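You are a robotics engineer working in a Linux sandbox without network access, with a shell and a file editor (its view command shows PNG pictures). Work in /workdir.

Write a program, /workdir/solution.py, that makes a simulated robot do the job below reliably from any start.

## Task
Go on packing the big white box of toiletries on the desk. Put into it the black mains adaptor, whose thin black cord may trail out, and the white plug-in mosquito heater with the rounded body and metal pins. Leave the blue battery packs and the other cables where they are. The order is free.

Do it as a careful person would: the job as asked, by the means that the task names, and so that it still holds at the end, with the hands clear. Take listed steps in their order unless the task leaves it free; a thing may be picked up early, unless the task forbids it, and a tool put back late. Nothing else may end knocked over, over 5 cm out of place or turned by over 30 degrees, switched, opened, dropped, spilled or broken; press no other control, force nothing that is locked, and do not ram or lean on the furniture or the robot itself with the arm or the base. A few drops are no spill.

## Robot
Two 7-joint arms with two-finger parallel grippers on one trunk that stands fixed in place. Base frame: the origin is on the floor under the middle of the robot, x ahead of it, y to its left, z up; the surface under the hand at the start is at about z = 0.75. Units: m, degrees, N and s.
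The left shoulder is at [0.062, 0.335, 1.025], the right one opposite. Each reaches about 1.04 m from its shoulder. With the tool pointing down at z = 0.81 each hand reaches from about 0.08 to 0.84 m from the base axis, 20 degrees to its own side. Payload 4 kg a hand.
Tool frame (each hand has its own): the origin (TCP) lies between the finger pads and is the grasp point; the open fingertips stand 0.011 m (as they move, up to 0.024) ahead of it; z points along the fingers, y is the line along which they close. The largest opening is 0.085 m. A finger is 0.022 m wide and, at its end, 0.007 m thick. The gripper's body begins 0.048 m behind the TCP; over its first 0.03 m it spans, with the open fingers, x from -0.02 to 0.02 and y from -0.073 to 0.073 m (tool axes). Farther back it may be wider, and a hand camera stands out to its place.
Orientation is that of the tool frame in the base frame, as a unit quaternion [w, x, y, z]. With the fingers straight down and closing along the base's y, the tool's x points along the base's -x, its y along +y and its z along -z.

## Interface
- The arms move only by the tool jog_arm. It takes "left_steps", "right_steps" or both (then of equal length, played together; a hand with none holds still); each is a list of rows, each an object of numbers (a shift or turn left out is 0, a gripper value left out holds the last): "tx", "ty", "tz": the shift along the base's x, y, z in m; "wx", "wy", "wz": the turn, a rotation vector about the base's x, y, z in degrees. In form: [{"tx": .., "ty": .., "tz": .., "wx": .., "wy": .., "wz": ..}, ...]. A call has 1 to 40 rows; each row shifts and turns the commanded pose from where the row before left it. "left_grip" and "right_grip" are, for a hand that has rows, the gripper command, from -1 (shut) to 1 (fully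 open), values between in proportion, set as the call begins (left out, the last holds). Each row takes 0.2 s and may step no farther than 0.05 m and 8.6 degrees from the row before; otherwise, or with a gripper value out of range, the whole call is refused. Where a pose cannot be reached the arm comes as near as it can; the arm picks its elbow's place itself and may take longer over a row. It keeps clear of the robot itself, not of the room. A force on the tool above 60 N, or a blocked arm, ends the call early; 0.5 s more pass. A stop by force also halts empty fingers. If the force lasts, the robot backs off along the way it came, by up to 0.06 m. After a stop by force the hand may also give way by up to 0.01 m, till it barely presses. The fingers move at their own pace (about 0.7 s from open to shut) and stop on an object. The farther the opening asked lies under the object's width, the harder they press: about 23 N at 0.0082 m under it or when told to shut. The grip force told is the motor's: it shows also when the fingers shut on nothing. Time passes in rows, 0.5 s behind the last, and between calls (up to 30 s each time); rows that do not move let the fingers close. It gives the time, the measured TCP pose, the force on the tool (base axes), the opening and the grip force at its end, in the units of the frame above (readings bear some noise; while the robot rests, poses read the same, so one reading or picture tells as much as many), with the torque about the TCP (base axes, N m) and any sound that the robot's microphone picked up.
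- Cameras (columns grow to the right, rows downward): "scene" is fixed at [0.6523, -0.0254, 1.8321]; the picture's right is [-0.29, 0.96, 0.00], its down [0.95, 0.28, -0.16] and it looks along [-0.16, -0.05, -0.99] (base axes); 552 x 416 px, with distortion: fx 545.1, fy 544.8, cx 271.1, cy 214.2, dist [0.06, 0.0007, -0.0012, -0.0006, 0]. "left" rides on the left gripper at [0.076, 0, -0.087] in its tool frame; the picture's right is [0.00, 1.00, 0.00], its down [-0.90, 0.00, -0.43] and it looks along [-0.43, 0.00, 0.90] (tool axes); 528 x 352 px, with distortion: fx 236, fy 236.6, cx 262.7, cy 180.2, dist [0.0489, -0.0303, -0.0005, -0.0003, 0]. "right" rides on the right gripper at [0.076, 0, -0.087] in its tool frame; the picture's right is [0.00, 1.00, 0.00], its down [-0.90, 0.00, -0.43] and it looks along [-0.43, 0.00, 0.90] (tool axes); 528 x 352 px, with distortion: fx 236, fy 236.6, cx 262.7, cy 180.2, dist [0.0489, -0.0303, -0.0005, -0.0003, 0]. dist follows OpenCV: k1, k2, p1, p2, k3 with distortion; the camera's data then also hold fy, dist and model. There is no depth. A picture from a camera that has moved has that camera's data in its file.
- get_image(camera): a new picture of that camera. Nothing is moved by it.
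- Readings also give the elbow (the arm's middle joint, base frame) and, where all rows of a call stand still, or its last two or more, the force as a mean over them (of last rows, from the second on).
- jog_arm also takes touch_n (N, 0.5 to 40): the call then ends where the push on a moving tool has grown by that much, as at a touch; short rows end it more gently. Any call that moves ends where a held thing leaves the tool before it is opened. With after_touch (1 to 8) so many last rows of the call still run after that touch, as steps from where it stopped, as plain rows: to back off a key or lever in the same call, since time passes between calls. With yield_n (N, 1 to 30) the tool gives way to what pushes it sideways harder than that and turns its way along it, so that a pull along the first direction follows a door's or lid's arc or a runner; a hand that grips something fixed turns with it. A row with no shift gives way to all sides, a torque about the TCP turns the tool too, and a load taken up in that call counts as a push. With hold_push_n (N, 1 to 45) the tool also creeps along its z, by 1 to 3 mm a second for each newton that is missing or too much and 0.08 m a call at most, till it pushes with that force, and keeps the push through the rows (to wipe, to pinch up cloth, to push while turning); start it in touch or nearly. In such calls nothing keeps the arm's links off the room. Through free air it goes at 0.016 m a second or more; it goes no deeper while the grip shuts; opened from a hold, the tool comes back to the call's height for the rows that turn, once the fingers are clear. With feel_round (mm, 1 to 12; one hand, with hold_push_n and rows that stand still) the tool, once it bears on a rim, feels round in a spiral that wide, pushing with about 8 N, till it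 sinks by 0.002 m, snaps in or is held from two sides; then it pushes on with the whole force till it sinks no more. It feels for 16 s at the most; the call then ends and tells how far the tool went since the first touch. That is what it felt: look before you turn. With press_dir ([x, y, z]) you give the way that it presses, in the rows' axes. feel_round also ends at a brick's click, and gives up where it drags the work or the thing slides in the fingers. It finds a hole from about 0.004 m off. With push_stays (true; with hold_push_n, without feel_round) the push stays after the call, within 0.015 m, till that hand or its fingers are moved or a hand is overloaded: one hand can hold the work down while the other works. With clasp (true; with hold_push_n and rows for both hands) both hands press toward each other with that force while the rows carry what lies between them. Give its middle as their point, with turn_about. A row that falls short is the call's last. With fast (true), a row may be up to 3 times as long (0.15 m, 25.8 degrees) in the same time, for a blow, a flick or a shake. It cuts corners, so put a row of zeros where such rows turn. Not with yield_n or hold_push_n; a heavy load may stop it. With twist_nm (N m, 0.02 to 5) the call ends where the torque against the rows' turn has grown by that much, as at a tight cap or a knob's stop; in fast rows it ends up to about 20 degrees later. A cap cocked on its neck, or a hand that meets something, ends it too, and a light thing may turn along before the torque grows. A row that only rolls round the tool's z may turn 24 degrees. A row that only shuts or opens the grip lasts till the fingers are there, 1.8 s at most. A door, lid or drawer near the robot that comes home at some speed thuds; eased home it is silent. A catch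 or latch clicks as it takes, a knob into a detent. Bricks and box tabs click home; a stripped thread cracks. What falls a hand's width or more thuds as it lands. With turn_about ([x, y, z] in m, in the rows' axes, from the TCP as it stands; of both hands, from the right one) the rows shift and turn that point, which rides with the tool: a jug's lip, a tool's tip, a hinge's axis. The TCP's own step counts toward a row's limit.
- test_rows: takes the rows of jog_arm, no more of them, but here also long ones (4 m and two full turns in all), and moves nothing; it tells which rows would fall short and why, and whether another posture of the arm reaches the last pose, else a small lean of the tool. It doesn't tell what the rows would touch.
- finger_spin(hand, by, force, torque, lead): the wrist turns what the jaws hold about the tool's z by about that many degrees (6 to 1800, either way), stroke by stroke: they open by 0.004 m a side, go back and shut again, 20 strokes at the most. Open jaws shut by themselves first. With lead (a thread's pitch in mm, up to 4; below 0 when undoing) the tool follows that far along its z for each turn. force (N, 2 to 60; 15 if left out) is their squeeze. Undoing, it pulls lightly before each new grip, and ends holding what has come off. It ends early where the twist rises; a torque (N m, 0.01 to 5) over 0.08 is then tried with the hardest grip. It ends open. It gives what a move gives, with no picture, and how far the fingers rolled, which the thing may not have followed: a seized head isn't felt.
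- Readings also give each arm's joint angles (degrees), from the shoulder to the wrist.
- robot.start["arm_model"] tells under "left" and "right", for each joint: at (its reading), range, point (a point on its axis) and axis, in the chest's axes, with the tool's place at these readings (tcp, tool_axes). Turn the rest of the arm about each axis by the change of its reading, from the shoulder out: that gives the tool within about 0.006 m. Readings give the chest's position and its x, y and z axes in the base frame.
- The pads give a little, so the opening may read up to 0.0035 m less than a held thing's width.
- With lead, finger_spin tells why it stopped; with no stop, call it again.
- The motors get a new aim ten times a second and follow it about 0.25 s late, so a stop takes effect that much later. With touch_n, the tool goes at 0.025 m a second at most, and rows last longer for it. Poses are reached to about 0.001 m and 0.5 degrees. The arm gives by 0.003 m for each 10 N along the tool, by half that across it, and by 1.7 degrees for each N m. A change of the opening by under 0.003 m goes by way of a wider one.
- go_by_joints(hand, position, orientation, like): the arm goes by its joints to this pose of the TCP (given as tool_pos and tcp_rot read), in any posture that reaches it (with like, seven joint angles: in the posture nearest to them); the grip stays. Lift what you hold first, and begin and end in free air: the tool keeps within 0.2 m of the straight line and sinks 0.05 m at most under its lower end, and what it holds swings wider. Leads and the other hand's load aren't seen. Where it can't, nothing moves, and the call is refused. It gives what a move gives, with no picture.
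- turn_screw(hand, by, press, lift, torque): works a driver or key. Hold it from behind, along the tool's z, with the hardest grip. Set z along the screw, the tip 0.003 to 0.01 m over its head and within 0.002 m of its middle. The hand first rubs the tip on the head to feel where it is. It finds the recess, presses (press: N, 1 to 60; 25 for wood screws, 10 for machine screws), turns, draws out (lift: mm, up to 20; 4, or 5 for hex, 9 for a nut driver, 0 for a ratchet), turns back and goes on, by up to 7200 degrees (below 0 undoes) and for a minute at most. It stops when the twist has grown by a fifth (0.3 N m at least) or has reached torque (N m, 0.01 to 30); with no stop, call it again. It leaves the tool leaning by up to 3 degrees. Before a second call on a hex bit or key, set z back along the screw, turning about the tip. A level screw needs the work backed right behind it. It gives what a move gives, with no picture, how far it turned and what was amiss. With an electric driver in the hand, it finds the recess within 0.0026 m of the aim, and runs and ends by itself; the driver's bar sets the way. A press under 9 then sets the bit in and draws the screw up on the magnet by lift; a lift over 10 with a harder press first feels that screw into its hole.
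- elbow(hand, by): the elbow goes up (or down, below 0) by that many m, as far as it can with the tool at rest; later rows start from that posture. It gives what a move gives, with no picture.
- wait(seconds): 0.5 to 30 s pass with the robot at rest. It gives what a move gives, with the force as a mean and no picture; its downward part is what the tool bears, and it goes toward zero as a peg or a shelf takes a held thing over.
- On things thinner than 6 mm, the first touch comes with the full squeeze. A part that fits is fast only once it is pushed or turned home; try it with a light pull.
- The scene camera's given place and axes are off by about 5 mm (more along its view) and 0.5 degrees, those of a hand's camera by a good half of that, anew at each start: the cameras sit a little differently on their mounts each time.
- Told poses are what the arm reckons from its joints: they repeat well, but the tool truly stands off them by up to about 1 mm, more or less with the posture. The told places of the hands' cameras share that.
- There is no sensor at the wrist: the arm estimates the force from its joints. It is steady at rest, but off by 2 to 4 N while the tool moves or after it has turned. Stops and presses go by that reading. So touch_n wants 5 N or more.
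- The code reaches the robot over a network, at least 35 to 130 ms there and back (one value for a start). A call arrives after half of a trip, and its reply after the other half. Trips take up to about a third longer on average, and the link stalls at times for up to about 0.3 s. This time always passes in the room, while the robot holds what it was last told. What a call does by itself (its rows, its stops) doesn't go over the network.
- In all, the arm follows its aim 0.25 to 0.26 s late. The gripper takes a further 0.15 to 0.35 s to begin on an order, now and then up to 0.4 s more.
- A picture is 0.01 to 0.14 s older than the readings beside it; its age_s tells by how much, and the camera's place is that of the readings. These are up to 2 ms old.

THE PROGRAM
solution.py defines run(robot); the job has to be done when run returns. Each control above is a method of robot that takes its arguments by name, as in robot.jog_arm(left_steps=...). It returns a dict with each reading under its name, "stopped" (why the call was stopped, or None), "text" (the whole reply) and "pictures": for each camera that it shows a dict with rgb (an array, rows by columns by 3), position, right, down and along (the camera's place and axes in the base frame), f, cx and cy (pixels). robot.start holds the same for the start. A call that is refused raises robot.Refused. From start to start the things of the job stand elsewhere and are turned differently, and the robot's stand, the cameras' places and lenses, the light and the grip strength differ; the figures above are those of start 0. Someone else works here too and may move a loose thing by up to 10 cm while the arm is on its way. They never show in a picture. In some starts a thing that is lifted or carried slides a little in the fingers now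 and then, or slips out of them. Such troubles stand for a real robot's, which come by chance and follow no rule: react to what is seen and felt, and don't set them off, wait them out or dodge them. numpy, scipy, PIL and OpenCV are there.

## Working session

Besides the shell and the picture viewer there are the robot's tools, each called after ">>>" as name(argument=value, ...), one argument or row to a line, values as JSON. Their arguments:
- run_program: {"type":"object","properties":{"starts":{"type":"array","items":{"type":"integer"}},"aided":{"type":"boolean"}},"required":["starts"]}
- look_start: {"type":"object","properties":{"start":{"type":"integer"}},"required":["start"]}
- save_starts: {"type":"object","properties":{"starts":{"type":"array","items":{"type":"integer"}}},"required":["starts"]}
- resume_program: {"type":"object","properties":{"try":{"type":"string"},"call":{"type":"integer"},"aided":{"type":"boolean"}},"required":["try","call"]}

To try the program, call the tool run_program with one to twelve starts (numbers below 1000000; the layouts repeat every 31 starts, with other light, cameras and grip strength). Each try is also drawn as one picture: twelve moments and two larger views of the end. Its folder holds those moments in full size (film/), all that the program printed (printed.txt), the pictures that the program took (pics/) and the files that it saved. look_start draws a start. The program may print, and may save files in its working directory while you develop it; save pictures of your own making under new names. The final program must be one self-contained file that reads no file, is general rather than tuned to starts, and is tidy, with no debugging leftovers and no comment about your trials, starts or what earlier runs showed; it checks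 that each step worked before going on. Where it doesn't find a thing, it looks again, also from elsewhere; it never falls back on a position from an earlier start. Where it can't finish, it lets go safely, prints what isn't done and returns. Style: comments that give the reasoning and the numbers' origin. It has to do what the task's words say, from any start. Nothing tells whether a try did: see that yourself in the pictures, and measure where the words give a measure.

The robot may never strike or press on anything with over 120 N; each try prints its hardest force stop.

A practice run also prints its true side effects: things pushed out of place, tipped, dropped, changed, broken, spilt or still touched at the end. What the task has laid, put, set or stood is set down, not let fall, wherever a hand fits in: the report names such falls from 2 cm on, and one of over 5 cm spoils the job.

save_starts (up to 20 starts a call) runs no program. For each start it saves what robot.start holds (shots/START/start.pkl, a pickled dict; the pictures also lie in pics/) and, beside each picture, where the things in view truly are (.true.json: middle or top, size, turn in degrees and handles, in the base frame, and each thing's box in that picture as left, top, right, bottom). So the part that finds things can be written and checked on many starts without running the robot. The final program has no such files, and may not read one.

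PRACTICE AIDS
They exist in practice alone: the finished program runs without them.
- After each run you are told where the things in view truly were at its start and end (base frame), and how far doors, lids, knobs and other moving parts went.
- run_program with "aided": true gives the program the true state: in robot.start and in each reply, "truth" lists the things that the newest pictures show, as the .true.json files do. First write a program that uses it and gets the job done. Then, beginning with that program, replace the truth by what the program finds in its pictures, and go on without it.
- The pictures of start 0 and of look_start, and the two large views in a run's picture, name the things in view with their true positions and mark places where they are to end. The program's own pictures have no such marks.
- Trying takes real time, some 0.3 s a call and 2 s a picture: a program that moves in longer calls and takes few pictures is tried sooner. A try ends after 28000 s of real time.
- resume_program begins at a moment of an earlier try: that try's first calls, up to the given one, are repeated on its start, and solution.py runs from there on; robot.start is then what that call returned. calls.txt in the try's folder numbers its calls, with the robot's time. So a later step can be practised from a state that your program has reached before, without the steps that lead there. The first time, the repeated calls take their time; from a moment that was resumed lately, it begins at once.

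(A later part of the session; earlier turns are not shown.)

View /workdir/runs/018_start403/film.png

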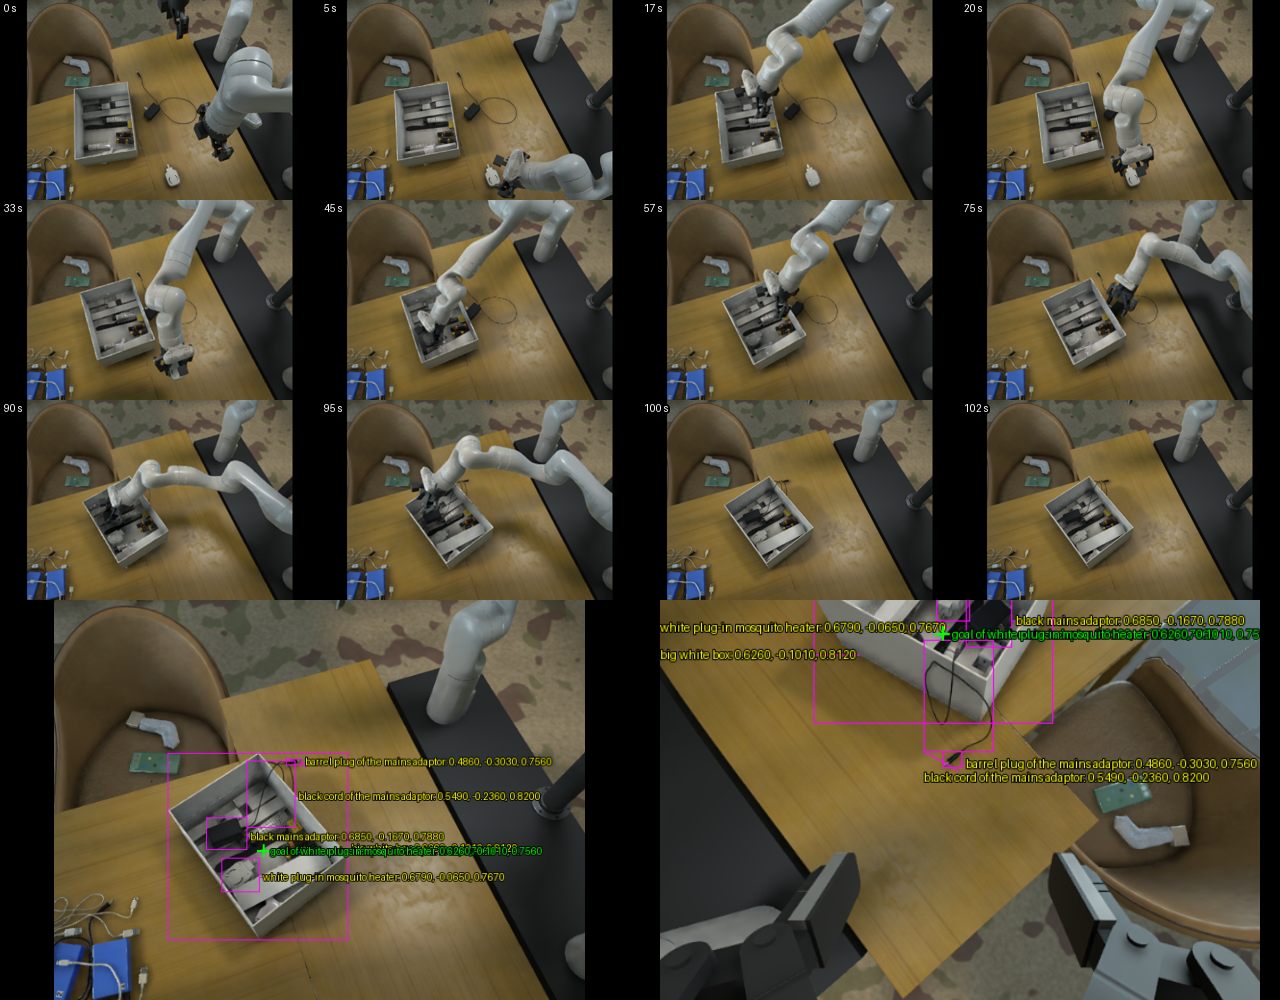

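```bash
cd /workdir && ls && wc -l src/*.py && cat src/1_head.py src/2_see.py
```

```text
build.sh
dev
pics
runs
shots
solution.py
src
start0
  146 src/1_head.py
  220 src/2_see.py
  102 src/3_contents.py
  184 src/4_plan.py
  125 src/5_move.py
  296 src/6_job.py
 1073 total
"""Pack the mosquito heater and the mains adaptor into the big white box.

For each of the two: map what already lies in the box, look closely at the thing, choose a
grip and a resting place that suit each other, carry it over, lower it until it touches,
let go, and look that it lies there. Lengths are in m, angles in degrees, base frame.
"""
from collections import namedtuple
from itertools import product

import cv2
import numpy as np
from scipy.spatial.transform import Rotation

# ---------------------------------------------------------------- the room and the robot

DESK_Z = 0.75                              # from the task
BOX_HALF = np.array([0.1515, 0.114])       # the box measures 0.303 x 0.228 x 0.125 outside
WALL = 0.003                               # thickness of its card, walls and floor
RIM_Z = DESK_Z + 0.125
FLOOR_Z = DESK_Z + WALL
OUTLINE_Z = DESK_Z + 0.02                  # both things are some 0.03 high, with rounded edges
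CARRY_Z = RIM_Z + 0.065                    # the TCP; a held thing then passes 0.035 over the rim
WORK_CENTRE, WORK_HALF = (0.62, 0.0), (0.40, 0.55)   # as much of the desk as the arms can serve

SIDE = {"left": 1, "right": -1}
SHOULDER = np.array([0.062, 0.335, 1.025])  # the left one
FULL_OPENING = 0.085
CAMERA = np.array([0.076, 0.0, -0.087])    # the hand's camera in the tool frame
CAMERA_TILT = 25.0                         # so at this pitch of the hand it looks straight down
WRIST = 0.31                               # from the TCP back to the wrist's middle (arm model)
REACH = (0.30, 0.72)                       # shoulder to wrist; folded it is 0.25, stretched 0.735

# A way in which a thing can lie. Its frame: origin under the middle of the body, x along it
# toward the tail (the heater's neck, the adaptor's cord). Parts are (x from, x to, half width).
#   body    what the cameras match, the part to be gripped first
#   extras  thin parts that need room as well
#   grip_x  where along x the pads go
#   doubt   taken off the match, so that a rare way of lying has to be seen more clearly
Lie = namedtuple("Lie", "body extras height grip_x doubt")
Kind = namedtuple("Kind", "name dark lies")

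HEATER = Kind("mosquito heater", False, (
    Lie([(-0.030, 0.030, 0.025), (0.030, 0.042, 0.012)], [(0.042, 0.058, 0.004)], 0.028, 0.0, 0.0),
    Lie([(-0.030, 0.030, 0.015), (0.030, 0.042, 0.012)], [(0.042, 0.058, 0.008)], 0.051, 0.0, 0.1),
))
# The adaptor's pins stand out of a long side, 0.005 from the middle toward the head. A finger
# is 0.022 wide, so the pads go 0.017 toward the cord: clear of the pins, still on the body.
ADAPTOR = Kind("mains adaptor", True, (
    Lie([(-0.0365, 0.0365, 0.021)], [(-0.009, -0.001, 0.038), (0.0365, 0.050, 0.003)], 0.030, 0.017, 0.0),
    Lie([(-0.0375, 0.0375, 0.016)], [(0.0365, 0.050, 0.003)], 0.060, 0.0, 0.05),
    Lie([(-0.025, 0.025, 0.018)], [], 0.075, 0.0, 0.15),
))

Thing = namedtuple("Thing", "kind lie xy yaw score")
Box = namedtuple("Box", "xy yaw score")    # yaw: the direction of the long side


def turn2(yaw):
    c, s = np.cos(np.radians(yaw)), np.sin(np.radians(yaw))
    return np.array([[c, -s], [s, c]])


def at_height(xy, z):
    xy = np.asarray(xy, float)
    return np.concatenate([xy, np.broadcast_to(z, xy.shape[:-1])[..., None]], -1)


def grid(half, step):
    """Points of a rectangle round the origin; rows run along x, columns along y."""
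    nx, ny = (int(round(h / step)) for h in half)
    return np.stack(np.mgrid[-nx:nx + 1, -ny:ny + 1], -1) * step


def disc(radius, step):
    return (np.linalg.norm(grid((radius, radius), step), axis=-1) <= radius).astype(np.uint8)


def into(frame, xy):
    """Base coordinates to those of a box or a thing."""
    return (np.asarray(xy) - frame.xy) @ turn2(frame.yaw)


def out_of(frame, xy):
    return frame.xy + np.asarray(xy) @ turn2(frame.yaw).T


def box_distance(box, xy):
    """Distance from the outside of the box's walls, below zero within."""
    over = np.abs(into(box, xy)) - BOX_HALF
    return np.linalg.norm(np.maximum(over, 0), axis=-1) + np.minimum(over.max(-1), 0)


def wrap(angle, period=360.0):
    return (angle + period / 2) % period - period / 2


def tool_axes(yaw, pitch):
    """The tool's axes as columns. At (0, 0) it points down, the camera toward the robot.
    The pitch turns it about the closing line and lifts the camera's side."""
    return Rotation.from_euler("ZY", [yaw, pitch], degrees=True).as_matrix() @ np.diag([-1.0, 1.0, -1.0])


def tip_ahead(opening):
    """The fingertips swing forward as they close, from 0.011 to 0.024 ahead of the TCP."""
    return 0.024 - 0.013 * (opening / FULL_OPENING) ** 2.5


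def hand_blocks(opening):
    """The hand as blocks ((x range), (y range), (z range)) in the tool frame, from its
    outline in side views."""
    pad, tip = opening / 2, tip_ahead(opening)
    knuckle, link = pad + 0.034, 0.062 + 0.15 * opening
    blocks = [((-0.020, 0.020), (-0.042, 0.042), (-0.100, -0.052)),      # palm
              ((-0.038, 0.038), (-0.038, 0.038), (-0.220, -0.098)),      # wrist
              ((-0.055, -0.032), (-0.017, 0.017), (-0.123, -0.082))]     # block on its back
    for s in (-1, 1):
        blocks += [((-0.011, 0.011), (s * pad, s * (pad + 0.007)), (tip - 0.040, tip)),
                   ((-0.011, 0.011), (s * pad, s * (pad + 0.014)), (tip - 0.040, tip - 0.007)),
                   ((-0.020, 0.020), (s * max(pad - 0.012, 0), s * knuckle), (tip - 0.066, tip - 0.040)),
                   ((-0.020, 0.020), (s * 0.010, s * max(knuckle, link)), (tip - 0.106, tip - 0.066))]
    return blocks


CAMERA_BLOCKS = [((0.038, 0.070), (-0.008, 0.008), (-0.128, -0.100)),    # bracket
                 ((0.064, 0.086), (-0.016, 0.016), (-0.117, -0.083)),    # camera
                 ((0.086, 0.099), (-0.016, 0.016), (-0.117, -0.095)),
                 ((0.035, 0.077), (-0.047, 0.047), (-0.172, -0.136))]    # the arm's own sensor head


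def block_points(blocks, step):
    """Points on the blocks' faces."""
    found = []
    for block in blocks:
        axes = [np.linspace(a, b, int(abs(b - a) / step) + 2) for a, b in block]
        points = np.stack(np.meshgrid(*axes, indexing="ij"), -1)
        face = np.ones(points.shape[:3], bool)
        face[1:-1, 1:-1, 1:-1] = False
        found.append(points[face])
    return np.concatenate(found)


def tool_pose(readings, hand):
    w, x, y, z = readings[hand + "_tcp_rot"]
    return np.array(readings[hand + "_tool_pos"], float), Rotation.from_quat([x, y, z, w]).as_matrix()


# ---------------------------------------------------------------- seeing

def ramp(value, zero, one):
    return np.clip((value - zero) / (one - zero), 0, 1)


def blur(image, sigma):
    return cv2.GaussianBlur(image.astype(np.float32), (0, 0), sigma)


class View:
    """A picture, what its colours mean, and which of its pixels the robot does not cover."""

    def __init__(self, camera, picture, readings):
        self.picture = picture
        self.eye = np.array(picture["position"], float)
        self.axes = np.array([picture["right"], picture["down"], picture["along"]], float).T
        self.free = np.ones(picture["rgb"].shape[:2], np.uint8)
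        for hand in SIDE:
            self.cover_arm(readings, hand, own=hand == camera)

        # Ratios of the channels do not depend on shadows; the 10 keeps the grain of dark
        # pixels down. The wood has a yellowness of 0.5 to 0.85 and, in the lamp's sheen,
        # still 0.2; white and black things have the camera's colour cast, within 0.1 of zero.
        red, green, blue = np.moveaxis(np.log(blur(picture["rgb"], 0.7) + 10), -1, 0)
        self.light = np.log(picture["rgb"].astype(np.float32).mean(-1) + 10)
        self.lilac = (red + blue) / 2 - green
        self.yellow = (red + green) / 2 - blue
        self.wood = ramp(self.yellow, 0.12, 0.30)
        wooden = (self.free > 0) & (self.yellow > 0.35)
        self.wood_light = np.median(self.light[wooden] if wooden.any() else self.light)

    def pixels(self, points, distort=True):
        """Where points appear; far outside the picture for those beside or behind the camera."""
        p = self.picture
        local = (points - self.eye) @ self.axes
        depth = np.maximum(local[..., 2], 0.004)
        x, y = local[..., 0] / depth, local[..., 1] / depth
        if distort:
            k1, k2, p1, p2, k3 = p.get("dist", np.zeros(5))
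            r2 = np.minimum(x * x + y * y, 2.0)    # the lens model holds only within the picture
            gain = 1 + r2 * (k1 + r2 * (k2 + r2 * k3))
            x, y = (x * gain + 2 * p1 * x * y + p2 * (r2 + 2 * x * x),
                    y * gain + 2 * p2 * x * y + p1 * (r2 + 2 * y * y))
        pixels = np.stack([p["cx"] + p["f"] * x, p["cy"] + p.get("fy", p["f"]) * y], -1)
        return np.clip(pixels, -20000, 20000).astype(np.float32)

    def cover(self, points):
        """Take the outline of a convex body out of the picture."""
        if ((points - self.eye) @ self.axes[:, 2]).min() > 0:
            outline = cv2.convexHull(np.round(self.pixels(points, distort=False)).astype(np.int32))
            cv2.fillConvexPoly(self.free, outline, 0)
            cv2.polylines(self.free, [outline], True, 0, 9)

    def cover_arm(self, readings, hand, own):
        position, axes = tool_pose(readings, hand)
        blocks = hand_blocks(readings[hand + "_width"]) + ([] if own else CAMERA_BLOCKS)
        for block in blocks:
            self.cover(position + np.array(list(product(*block))) @ axes.T)
        if not own:
            joints = [position - 0.2 * axes[:, 2], position - WRIST * axes[:, 2],
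                      np.array(readings[hand + "_elbow"], float)]
            ball = 0.062 * np.vstack([np.eye(3), -np.eye(3), 0.58 * np.array(list(product((-1, 1), repeat=3)))])
            for a, b in zip(joints, joints[1:]):
                self.cover(np.vstack([a + ball, b + ball]))

    def read(self, points, *images):
        """Whether the points (a 2-D array of them) are in sight, and the images' values there."""
        where = self.pixels(points)
        seen = cv2.remap(self.free, where, None, cv2.INTER_NEAREST) > 0
        return (seen,) + tuple(cv2.remap(i.astype(np.float32), where, None, cv2.INTER_LINEAR,
                                         borderMode=cv2.BORDER_REPLICATE) for i in images)

    def at_rim_height(self, points):
        """Where the lines of sight to the points pass the height of the box's rim."""
        share = (RIM_Z - points[..., 2:]) / (self.eye[2] - points[..., 2:])
        return (points + share * (self.eye - points))[..., :2]


def correlate(image, weights):
    return cv2.filter2D(image.astype(np.float32), -1, (weights / weights.sum()).astype(np.float32),
                        borderType=cv2.BORDER_REPLICATE)


def rim_evidence(view, poses):
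    """For rows of (x, y, yaw, scale): how well the picture shows a rim there, 0 to 1. The rim
    is a thin line, lighter than the wall within, and mostly has wood outside of it."""
    half, along = BOX_HALF - WALL / 2, np.linspace(-0.95, 0.95, 20)
    points, normals = [], []
    for normal in np.array([(1, 0), (-1, 0), (0, 1), (0, -1)]):
        points.append((normal + along[:, None] * normal[::-1]) * half)
        normals.append(np.tile(normal, (len(along), 1)))
    points, normals = np.concatenate(points), np.concatenate(normals)
    turns = np.moveaxis(turn2(poses[:, 2]), -1, 0).transpose(0, 2, 1)
    light, samples = blur(view.light, 0.6), []
    for offset in (-0.005, 0.0, 0.005):
        xy = poses[:, None, :2] + (points + offset * normals) @ turns * poses[:, 3, None, None]
        samples.append(view.read(at_height(xy, RIM_Z), light, view.wood))
    (seen_in, inner, wood_in), (_, on, wood_on), (seen_out, outer, wood_out) = samples
    line = ramp(on - np.maximum(inner, outer), -0.03, 0.25) * (1 - 0.5 * wood_on)
    evidence = 0.6 * line * (1 - wood_in) + 0.4 * np.maximum(wood_out - wood_in, 0)
    seen = seen_in & seen_out
    # With under a third of the rim in sight, the missing part counts against the pose.
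    return (evidence * seen).sum(1) / np.maximum(seen.sum(1), len(points) / 3)


def fit_box(view, guess, within):
    """The box's pose near a guess, and by how much the camera is higher than it is told."""
    best = np.array([*guess.xy, guess.yaw, 1.0])
    for reach, step, yaws, scales in ((within, 0.003, np.arange(-4.5, 5, 1.5), [0]),
                                      (0.004, 0.001, np.arange(-1.2, 1.3, 0.4), [-0.015, 0, 0.015]),
                                      (0.001, 0.0005, [-0.2, 0, 0.2], np.arange(-0.012, 0.013, 0.003))):
        shifts = np.array([(x, y, a, s) for x, y in grid((reach, reach), step).reshape(-1, 2)
                           for a in yaws for s in scales])
        poses = best + shifts
        scores = rim_evidence(view, poses)
        # Where the picture leaves a direction open, the pose stays with the guess.
        index = np.argmax(scores - 1.0 * np.linalg.norm(poses[:, :2] - guess.xy, axis=1))
        best = poses[index]
    return Box(best[:2], best[2], scores[index]), (view.eye[2] - RIM_Z) * (1 / best[3] - 1)


def search_box(view):
    """The best pose of the box anywhere on the desk."""
    step, fine = 0.006, 0.002
    xy = grid(np.add(WORK_HALF, 0.05), fine) + WORK_CENTRE
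    seen, light, wood = view.read(at_height(xy, RIM_Z), blur(view.light, 0.6), view.wood)
    line = ramp(cv2.morphologyEx(light, cv2.MORPH_TOPHAT, np.ones((5, 5))), 0.03, 0.2) * seen
    line = cv2.dilate(line.astype(np.float32), np.ones((5, 5)))[1::3, 1::3]
    wood, xy = blur(np.where(seen, wood, 0.5), 1)[1::3, 1::3], xy[1::3, 1::3]
    guesses = []
    for yaw in np.arange(0, 180, 4.0):
        distance = box_distance(Box(np.zeros(2), yaw, 0), grid((0.21, 0.21), step))
        score = (correlate(line, np.abs(distance) < 0.004) - correlate(wood, distance < 0)
                 + correlate(wood, (distance > 0.003) & (distance < 0.02)))
        index = np.unravel_index(np.argmax(score), score.shape)
        guesses.append(Box(xy[index], yaw, score[index]))
    return fit_box(view, max(guesses, key=lambda b: b.score), 0.021)[0]


def part_distance(parts, xy, corner=0.004):
    """Distance from the union of rounded rectangles (x from, x to, half width)."""
    distances = []
    for x0, x1, half in parts:
        over = np.abs(xy - [(x0 + x1) / 2, 0]) - [(x1 - x0) / 2 - corner, half - corner]
        distances.append(np.linalg.norm(np.maximum(over, 0), axis=-1) + np.minimum(over.max(-1), 0) - corner)
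    return np.min(distances, axis=0)


def likeness(view, kind, box, xy, step):
    """For a grid of points on the desk: whether each is in sight, how much it looks like the
    thing, and how much like anything but the desk."""
    points = at_height(xy, OUTLINE_Z)
    seen, light, wood, yellow, lilac = view.read(points, view.light, view.wood, view.yellow, blur(view.lilac, 2))
    passing = view.at_rim_height(points)
    for share in np.linspace(-0.2, 1, 13):    # what is in or behind the box does not count
        seen &= box_distance(box, xy + share * (passing - xy)) > 0.003
    # The sheen pales the wood, so a thing's want of yellow is judged against the wood round it.
    window = np.ones((int(0.065 / step) | 1,) * 2)
    around = cv2.morphologyEx(blur(np.where(seen, yellow, 0.6), 0.002 / step), cv2.MORPH_CLOSE, window)
    neutral = ramp(yellow / np.maximum(around, 0.2), 0.65, 0.35)
    # The adaptor has about a third of the wood's brightness, the heater even in shadow as much
    # as the wood. Neither is blue (the battery packs), and the heater is not lilac (the pouch).
    dark = ramp(light - view.wood_light, -0.10, -0.40)
    like = neutral * ramp(yellow, -0.55, -0.35) * (dark if kind.dark else (1 - dark) * ramp(lilac, 0.08, 0.05))
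    return seen, like, np.max([like, 0.5 * neutral, dark * (1 - wood)], axis=0)


def desk_map(views, kind, box, centre, half, step):
    """A patch of the desk from above, as the mean of the views: what lies lower, on the floor
    or a chair, is seen in different places and fades. The unseen counts a little for both."""
    xy = grid(half, step) + centre
    seen, like, clutter = map(np.array, zip(*(likeness(view, kind, box, xy, step) for view in views)))
    return (xy,) + tuple(((seen * m).sum(0) + 0.003) / (seen.sum(0) + 0.01) for m in (like, clutter))


def match_thing(views, kind, box, centre, half, step, lies, yaws, shun=()):
    """Slide the thing's outline over the desk: it has to be filled, with desk all round it."""
    edge = int(round(0.07 / step))
    xy, like, clutter = desk_map(views, kind, box, centre, np.add(half, edge * step), step)
    radius = np.linalg.norm(grid((edge * step,) * 2, step), axis=-1)
    penalty = 0.5 * correlate(clutter, (radius > 0.055) & (radius < 0.07))
    penalty += 0.5 * np.maximum(np.linalg.norm(xy - centre, axis=-1) - 0.25, 0)    # the likelier places first
    for place in shun:
        penalty += np.linalg.norm(xy - place, axis=-1) < 0.04
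    around, best = grid((0.056, 0.056), step), None
    for lie, yaw in product(lies, yaws):
        distance = part_distance(lie.body, around @ turn2(yaw), 0.004 if kind.dark else 0.011)
        score = (correlate(like, ramp(distance, 0, -step) * np.where(distance > -0.007, 1, 0.5))
                 - correlate(clutter, ramp(distance, 0, step) * ramp(distance, 0.009, 0.007)))
        score = (score - penalty - lie.doubt)[edge:-edge, edge:-edge]
        index = np.unravel_index(np.argmax(score), score.shape)
        if best is None or score[index] > best.score:
            best = Thing(kind, lie, xy[edge:-edge, edge:-edge][index], yaw, float(score[index]))
    return best


def guess_thing(views, kind, box, shun):
    """The likeliest place of the thing on the whole desk, away from the places to shun."""
    return match_thing(views, kind, box, WORK_CENTRE, WORK_HALF, 0.004, kind.lies, range(0, 360, 30), shun)


def fit_thing(view, guess, box):
    """The thing's exact pose, given that it lies within 0.014 and 12 degrees of a guess."""
    yaws = guess.yaw + np.arange(-12, 13, 2.0)
    return match_thing([view], guess.kind, box, guess.xy, (0.014, 0.014), 0.001, [guess.lie], yaws)


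def find_thing(view, kind, box, near):
    """The thing in a picture from close above, within 0.12 of a point."""
    rough = match_thing([view], kind, box, near, (0.12, 0.12), 0.003, kind.lies, range(0, 360, 15))
    ends = [fit_thing(view, rough._replace(yaw=wrap(rough.yaw + flip)), box) for flip in (0, 180)]
    if not kind.dark:
        return max(ends, key=lambda thing: thing.score)
    # The adaptor's outline is alike at both ends; its tail is where the cord's dark sleeve comes out.
    xy, like, _ = desk_map([view], kind, box, rough.xy, (0.07, 0.07), 0.001)
    sleeve = [(rough.lie.body[0][1] + 0.004, rough.lie.body[0][1] + 0.012, 0.006)]
    return max(ends, key=lambda thing: like[part_distance(sleeve, into(thing, xy)) < 0].mean())
```

```bash
cd /workdir && cat src/5_move.py src/6_job.py
```

```text
# ---------------------------------------------------------------- moving

class Setback(Exception):
    """A step did not work out; the next try begins with a new look."""


# The force estimate is off by up to 4 N while the tool moves, and by up to 6 N when it turns
# from rising to sinking. So a way down begins with the firmer touch and ends with the light one.
FIRM_TOUCH, LIGHT_TOUCH = 9.0, 5.0
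STILL = {"tz": 0.0}


def other(hand):
    return "left" if hand == "right" else "right"


def park_pose(hand):
    """Out of the other arm's way and the scene camera's, the camera toward the desk's middle."""
    return Pose(np.array([0.38, 0.44 * SIDE[hand], 1.10]), 130 * SIDE[hand], 35)


def viewing_pose(hand, target, eye_z, yaws):
    """The camera over a point of the desk, at the first of the yaws that is in reach. Where
    the arm is too short for that, it looks in from the robot's side."""
    poses = []
    for yaw, pitch in product(np.multiply(yaws, SIDE[hand]), (CAMERA_TILT, 35, 45)):
        back = turn2(yaw)[:, 0] * (eye_z - RIM_Z) * np.tan(np.radians(pitch - CAMERA_TILT))
        poses.append(Pose(at_height(target + back, eye_z) - tool_axes(yaw, pitch) @ CAMERA, yaw, pitch))
    return min(poses, key=lambda pose: max(strain(hand, *pose), 0.9))


def grip_command(opening):
    return float(np.clip(2 * opening / FULL_OPENING - 1, -1, 1))


class Arms:
    """The robot's controls in terms of poses, and its latest readings."""

    def __init__(self, robot):
        self.robot, self.readings = robot, robot.start

    def look(self, camera):
        return View(camera, self.robot.get_image(camera=camera)["pictures"][camera], self.readings)

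    def wait(self, seconds):
        self.readings = self.robot.wait(seconds=seconds)

    def width(self, hand):
        return self.readings[hand + "_width"]

    def pose(self, hand):
        position, axes = tool_pose(self.readings, hand)
        yaw, pitch = np.degrees(np.arctan2([-axes[0, 1], axes[2, 0]], [axes[1, 1], -axes[2, 2]]))
        return Pose(position, own_yaw(hand, yaw), pitch)

    def off(self, hand, pose):
        return np.linalg.norm(self.pose(hand).position - pose.position)

    def rows(self, hand, legs, angle=8.0):
        """Rows along straight lines from the hand's pose. A leg is a pose and the rows' length."""
        rows, (position, axes) = [], tool_pose(self.readings, hand)
        start = np.hstack(self.pose(hand))
        for pose, step in legs:
            end = np.array([*pose.position, own_yaw(hand, pose.yaw), pose.pitch])
            count = max(np.linalg.norm((end - start)[:3]) / step, np.linalg.norm((end - start)[3:]) / angle)
            for point in np.linspace(start, end, int(count) + 2)[1:]:
                turned = tool_axes(*point[3:])
                turn = Rotation.from_matrix(turned @ axes.T).as_rotvec(degrees=True)
                rows.append(dict(zip(("tx", "ty", "tz", "wx", "wy", "wz"), np.hstack([point[:3] - position, turn]).tolist())))
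                position, axes = point[:3], turned
            start = end
        return rows

    def jog(self, rows, **options):
        """Play rows, given by hand, 40 to a call. Gives why they were stopped, or None."""
        count = max(map(len, rows.values()))
        for first in range(0, count, 40):
            steps = {hand + "_steps": (own + [STILL] * count)[first:min(first + 40, count)] for hand, own in rows.items()}
            self.readings = self.robot.jog_arm(**steps, **options)
            if self.readings["stopped"]:
                break
        return self.readings["stopped"]

    def can_follow(self, hand, poses):
        reply = self.robot.test_rows(**{hand + "_steps": self.rows(hand, [(pose, 0.3) for pose in poses], 45.0)})
        return not reply.get(hand + " hand would fall short")

    def rise(self, hand):
        """Straight up to above the rim, slowly over the first 0.02."""
        pose = self.pose(hand)
        if pose.position[2] < CARRY_Z - 0.01:
            legs = [(raised(pose, min(pose.position[2] + 0.02, CARRY_Z)), 0.008), (raised(pose, CARRY_Z), 0.03)]
            if self.jog({hand: self.rows(hand, legs)}):
                raise Setback(f"the {hand} arm {self.readings['stopped']}")

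    def travel(self, hand, pose, opening=None, within=0.006):
        """Through the free air above the rim, while the other arm makes way. The last row stands
        still, so that the arm is at rest for a picture."""
        for side in SIDE:
            self.rise(side)
        options = {} if opening is None else {hand + "_grip": grip_command(opening)}
        for _ in range(2):
            rows = {hand: self.rows(hand, [(pose, 0.045)]) + [STILL]}
            if self.off(other(hand), park_pose(other(hand))) > 0.05:
                rows[other(hand)] = self.rows(other(hand), [(park_pose(other(hand)), 0.045)])
            if self.jog(rows, **options):
                raise Setback(f"the {hand} arm {self.readings['stopped']}")
            if self.off(hand, pose) < within:
                return
        raise Setback(f"the {hand} arm does not get to its pose")

    def park(self):
        for hand in SIDE:
            if self.off(hand, park_pose(hand)) > 0.05:
                self.travel(hand, park_pose(hand), within=0.05)

    def sink(self, hand, pose, z, force, step=0.005):
        """Over to above the pose, then down to z or until something is touched. True if it is."""
        legs = [(raised(pose, self.pose(hand).position[2]), 0.005), (raised(pose, z), step)]
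        return bool(self.jog({hand: self.rows(hand, legs)}, touch_n=force))

    def set_opening(self, hand, opening):
        self.jog({hand: [STILL]}, **{hand + "_grip": grip_command(opening)})


# ---------------------------------------------------------------- the job

SURE = 0.55      # from close above the things match by 0.75 to 0.9, anything else by under 0.5
BOX_SEEN = 0.45  # the rim scores 0.6 to 1 where it is, under 0.3 elsewhere
TRIES = 6
VANTAGES = [(0.55, 0.15), (0.55, -0.15), (0.78, 0.33), (0.78, -0.33), (0.36, 0.15), (0.36, -0.15), (0.88, 0.0)]


def nearer_hand(xy):
    return "left" if xy[1] > 0 else "right"


class Packer:
    def __init__(self, robot):
        self.arms = Arms(robot)
        self.overview = [View(camera, robot.start["pictures"][camera], robot.start) for camera in ("scene", *SIDE)]
        self.box = None
        self.contents = None
        self.without = {}   # by a thing's name: the contents when it was last seen on the desk
        self.held = None    # while a thing is in the fingers: the hand, and the pose where it took it

    # ---- finding

    def look_from_above(self, hand, xy, eye_z=1.07, yaws=(135, 180, 90)):
        self.arms.travel(hand, viewing_pose(hand, np.asarray(xy), eye_z, yaws), FULL_OPENING, within=0.05)
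        return self.arms.look(hand)

    def adopt_box(self, box, error=0.0):
        """Take over a good sighting of the box, unless it differs by less than that camera's error."""
        if box.score < BOX_SEEN:
            return False
        if self.box is None:
            self.box = box
        else:    # its two ends are alike, and the map of the contents has to keep its own
            turned = wrap(box.yaw - self.box.yaw, 180)
            if np.linalg.norm(box.xy - self.box.xy) > error or abs(turned) > 3:
                self.box = box._replace(yaw=self.box.yaw + turned)
        return True

    def check_box(self, view):
        """The box may have been moved: it has to be seen where it is thought to be, or anew."""
        if not self.adopt_box(fit_box(view, self.box, 0.015)[0]):
            scene = self.arms.look("scene")
            if not (self.adopt_box(fit_box(scene, self.box, 0.018)[0], 0.018)
                    or self.adopt_box(search_box(scene)) or self.adopt_box(search_box(view))):
                raise Setback("the box is out of sight")

    def searching_views(self):
        """Pictures of the desk, ever more thorough: the latest overview, a new one with the arms
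        out of the way (for three guesses), and then the hands' views from all over the desk."""
        yield self.overview
        self.arms.park()
        self.overview = [self.arms.look(camera) for camera in ("scene", *SIDE)]
        self.adopt_box(search_box(self.overview[0]), 0.018)
        yield from [self.overview] * 3
        for vantage in VANTAGES:
            yield [self.look_from_above(nearer_hand(vantage), vantage, 1.15, (180, 135))]

    def find_on_desk(self, kind):
        """Look from close above at each likely place. None if the thing is nowhere on the desk."""
        shun = []
        for views in self.searching_views():
            if self.box is None and not self.adopt_box(search_box(views[0])):
                continue
            guess = guess_thing(views, kind, self.box, shun)
            if guess.score > 0.25:
                view = self.look_from_above(nearer_hand(guess.xy), guess.xy)
                self.check_box(view)
                thing = find_thing(view, kind, self.box, guess.xy)
                if thing.score > SURE:
                    return thing
                shun.append(guess.xy)
        if self.box is None:
            raise Setback("the box is not to be found")
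        return None

    def see_again(self, view, thing):
        """The thing in a new picture: where it was, or where someone has moved it since."""
        seen = fit_thing(view, thing, self.box)
        if seen.score > SURE and np.linalg.norm(seen.xy - thing.xy) < 0.01 and abs(seen.yaw - thing.yaw) < 10:
            return seen
        return find_thing(view, thing.kind, self.box, thing.xy)

    def inspect_box(self, hand):
        """Map the contents from four points, far enough apart for heights to some 0.002."""
        views = []
        for x, y in ((-0.02, 0.06), (0.03, 0.0), (-0.02, -0.06), (-0.02, 0.0)):
            views.append(self.look_from_above(hand, self.box.xy + [x, y * SIDE[hand]], 1.08, (180,)))
            if len(views) == 1:
                self.check_box(views[0])
        if not self.adopt_box(measure_box(views, self.box)):
            raise Setback("the box was not in the same place in all pictures")
        self.contents = map_contents(views, self.box)

    # ---- picking up

    def choose(self, thing):
        """The best plan that the arm can follow, or None."""
        later = None
        if thing.kind is HEATER:    # only to leave it room; as it will go in, the cord toward the robot
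            later = guess_thing(self.overview, ADAPTOR, self.box, [])._replace(lie=ADAPTOR.lies[0], yaw=180.0)
        for plan in plans_leaving_room(self.contents, self.box, thing, later):
            hand, take = plan.grip.hand, grasp_pose(thing, plan.grip)
            above, give = raised(take, CARRY_Z), release_pose(self.box, plan.place, plan.grip)
            if self.arms.off(other(hand), park_pose(other(hand))) > 0.05:
                self.arms.travel(hand, above, plan.grip.opening, within=0.05)    # the test minds the other arm
            if self.arms.can_follow(hand, [above, take, above, raised(give, CARRY_Z), give]):
                return plan
        return None

    def slide_clear(self, thing):
        """Too near the wall for the open hand: press on it with shut fingers and draw it away."""
        nudges = np.eye(2) * 0.001
        away = box_distance(self.box, thing.xy + nudges) - box_distance(self.box, thing.xy - nudges)
        away /= np.linalg.norm(away)
        yaw = np.degrees(np.arctan2(away[1], away[0]))    # the hand leans away from the wall
        fingertip = tool_axes(yaw, CAMERA_TILT) @ [-0.011, 0, tip_ahead(0)]
        pose = Pose(at_height(thing.xy, DESK_Z + thing.lie.height) - fingertip, yaw, CAMERA_TILT)
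        hand = min(SIDE, key=lambda h: (max(strain(h, *pose), 0.5), h != nearer_hand(thing.xy)))
        if strain(hand, *pose) > 1 or wall_clearance(self.box, pose, 0.0) < 0.004:
            raise Setback(f"no hand gets at the {thing.kind.name}")
        self.arms.travel(hand, raised(pose, CARRY_Z), FULL_OPENING)
        seen = self.see_again(self.arms.look(hand), thing)
        if np.linalg.norm(seen.xy - thing.xy) > 0.01:
            return seen
        self.arms.set_opening(hand, 0.0)
        self.land(hand, pose, pose.position[2] - 0.012)
        start = self.arms.pose(hand)
        if abs(start.position[2] - pose.position[2]) > 0.009:
            raise Setback(f"the fingers did not land on the {thing.kind.name}")
        # The pads' rubber holds better on the thing than the thing does on the desk.
        goal = start._replace(position=start.position + at_height(0.04 * away, 0.0))
        self.arms.jog({hand: self.arms.rows(hand, [(goal, 0.005)])}, hold_push_n=LIGHT_TOUCH, press_dir=[0.0, 0.0, -1.0])
        self.arms.rise(hand)
        self.arms.set_opening(hand, FULL_OPENING)
        return find_thing(self.arms.look(hand), thing.kind, self.box, thing.xy)

    def go_down_to(self, thing, grip):
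        """Bring the open fingers round the thing, looking from above and again from just over it.
        Gives the thing as last seen, and whether the hand went all the way."""
        hand, above = grip.hand, raised(grasp_pose(thing, grip), CARRY_Z)
        if self.arms.off(hand, above) > 0.004 or abs(self.arms.width(hand) - grip.opening) > 0.003:
            self.arms.travel(hand, above, grip.opening)
        for gap in (0.045, 0.0):
            view = self.arms.look(hand)
            if gap:
                self.check_box(view)
            seen = self.see_again(view, thing)
            pose = grasp_pose(seen, grip)
            # The fingers hide part of the outline at the second look, which lowers the match.
            if (seen.score < SURE - 0.1 or seen.lie is not thing.lie or np.linalg.norm(seen.xy - thing.xy) > 0.012
                    or abs(wrap(seen.yaw - thing.yaw)) > 12 or wall_clearance(self.box, pose, grip.opening) < 0.003):
                return seen, False
            thing = seen
            if self.arms.sink(hand, pose, pose.position[2] + gap, FIRM_TOUCH):
                raise Setback(f"the hand met something on its way down to the {thing.kind.name}")
        return thing, True

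    def pick_up(self, thing):
        for _ in range(TRIES):
            if thing.score < SURE:
                break
            plan = self.choose(thing)
            if plan is None:
                thing = self.slide_clear(thing)
                continue
            hand = plan.grip.hand
            thing, arrived = self.go_down_to(thing, plan.grip)
            if arrived:
                self.held = hand, self.arms.pose(hand)
                self.arms.set_opening(hand, 0.0)
                # The pads give by up to 0.0035; a pad on the pins reads much wider.
                if abs(self.arms.width(hand) - width_of(thing.lie)) > 0.006:
                    raise Setback(f"the fingers did not close on the {thing.kind.name}'s body")
                self.arms.rise(hand)
                self.check_hold()
                return thing, plan
        raise Setback(f"the {thing.kind.name} is not where it was seen")

    # ---- setting down

    def check_hold(self):
        if self.held and self.arms.width(self.held[0]) < 0.012:    # narrower than any part but cord and pins
            raise Setback("it slipped out of the fingers")

    def land(self, hand, pose, lowest):
        """Down to just above a pose and then on, gently, until something bears the hand."""
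        self.arms.sink(hand, pose, pose.position[2] + 0.012, FIRM_TOUCH)
        self.check_hold()
        self.arms.sink(hand, pose, lowest, LIGHT_TOUCH, step=0.002)
        self.check_hold()

    def let_go(self, hand):
        opening = min(self.arms.width(hand) + RELEASE, FULL_OPENING)
        self.arms.set_opening(hand, opening)
        if self.arms.width(hand) < opening - 0.004:    # they open late at times
            self.arms.set_opening(hand, opening)
        self.held = None
        self.arms.rise(hand)

    def put_in(self, thing, grip, place):
        hand, shun = grip.hand, []
        for _ in range(3):
            planned = release_pose(self.box, place, grip)
            self.arms.travel(hand, raised(planned, CARRY_Z))
            self.check_hold()
            self.check_box(self.arms.look(hand))
            pose = release_pose(self.box, place, grip)
            if np.linalg.norm(pose.position - planned.position) < 0.02:
                self.land(hand, pose, FLOOR_Z + grip.offset[2] - 0.003)
                # Much too high, it is the hand that has met something, and the thing would fall.
                if self.arms.pose(hand).position[2] < pose.position[2] + 0.018:
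                    self.let_go(hand)
                    return place
                shun.append(place)
            place = best_place(self.contents, self.box, thing, grip, rest_maps(self.contents, thing), shun)
            if place is None:
                break
        raise Setback(f"the {thing.kind.name} finds no place in the box")

    def free_hands(self):
        """After a setback: what is still held goes back to where it was taken from. True if
        the thing has left the fingers over the box."""
        if not self.held:
            return False
        hand, pose = self.held
        self.arms.wait(1.0)    # fingers that have lost their thing take 0.7 s to shut
        if self.arms.width(hand) > 0.002 and self.arms.off(hand, pose) > 0.01:
            self.arms.travel(hand, raised(pose, CARRY_Z))
            self.arms.sink(hand, pose, pose.position[2] + 0.012, FIRM_TOUCH)
            self.arms.sink(hand, pose, pose.position[2] - 0.003, LIGHT_TOUCH, step=0.002)
        self.let_go(hand)
        return box_distance(self.box, self.arms.pose(hand).position[:2]) < 0.03

    # ---- the whole of it

    def has_arrived(self, kind, hand, where=True):
        """Whether the box holds the thing, by a new map of it against the one from before."""
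        self.inspect_box(hand)
        return kind.name in self.without and heap_grew(self.without[kind.name], self.contents, kind, where)

    def try_packing(self, kind):
        """True if the thing is then seen in the box."""
        if self.free_hands() and self.has_arrived(kind, nearer_hand(self.box.xy)):
            return True
        thing = self.find_on_desk(kind)
        if thing is None:
            return self.has_arrived(kind, nearer_hand(self.box.xy))
        if self.contents is None:
            self.inspect_box(nearer_hand(self.box.xy + 0.5 * thing.xy))
        self.without[kind.name] = self.contents
        thing, plan = self.pick_up(thing)
        place = self.put_in(thing, plan.grip, plan.place)
        if kind is ADAPTOR:    # looked for after the hand has left, in case the cord hung on a finger
            self.arms.park()
            view = self.arms.look("scene")
            self.check_box(view)
            if dark_body_at(view, self.box, place):
                return True
        return self.has_arrived(kind, plan.grip.hand, np.linalg.norm(CELLS - place.xy, axis=-1) < 0.06)

    def comes_to_rest(self):
        """The soft pouch can go on shifting its neighbours for a minute or two after the box was
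        touched. The job holds only once all lies still."""
        view = self.arms.look("scene")
        for _ in range(60):
            self.arms.wait(2.0)
            before, view = view, self.arms.look("scene")
            if not stirred(before, view, self.box):
                return True
        return False


def run(robot):
    packer, undone = Packer(robot), []
    # The heater first: the adaptor's cord sweeps over the desk and then lies across the rim.
    for kind in (HEATER, ADAPTOR):
        for _ in range(TRIES):
            try:
                if packer.try_packing(kind):
                    print(f"The {kind.name} lies in the box.")
                    break
                print(f"The {kind.name} is not seen in the box.")
            except (Setback, robot.Refused) as setback:
                print(f"Setback with the {kind.name}: {setback}.")
        else:
            undone.append(f"the {kind.name} is not known to be in the box")
    try:
        packer.free_hands()
        packer.arms.park()
        if packer.box is not None and not packer.comes_to_rest():
            undone.append("things in the box are still shifting")
    except (Setback, robot.Refused) as setback:
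        undone.append(f"the hands are not clear, as {setback}")
    for what in undone:
        print(f"Not done: {what}.")
```

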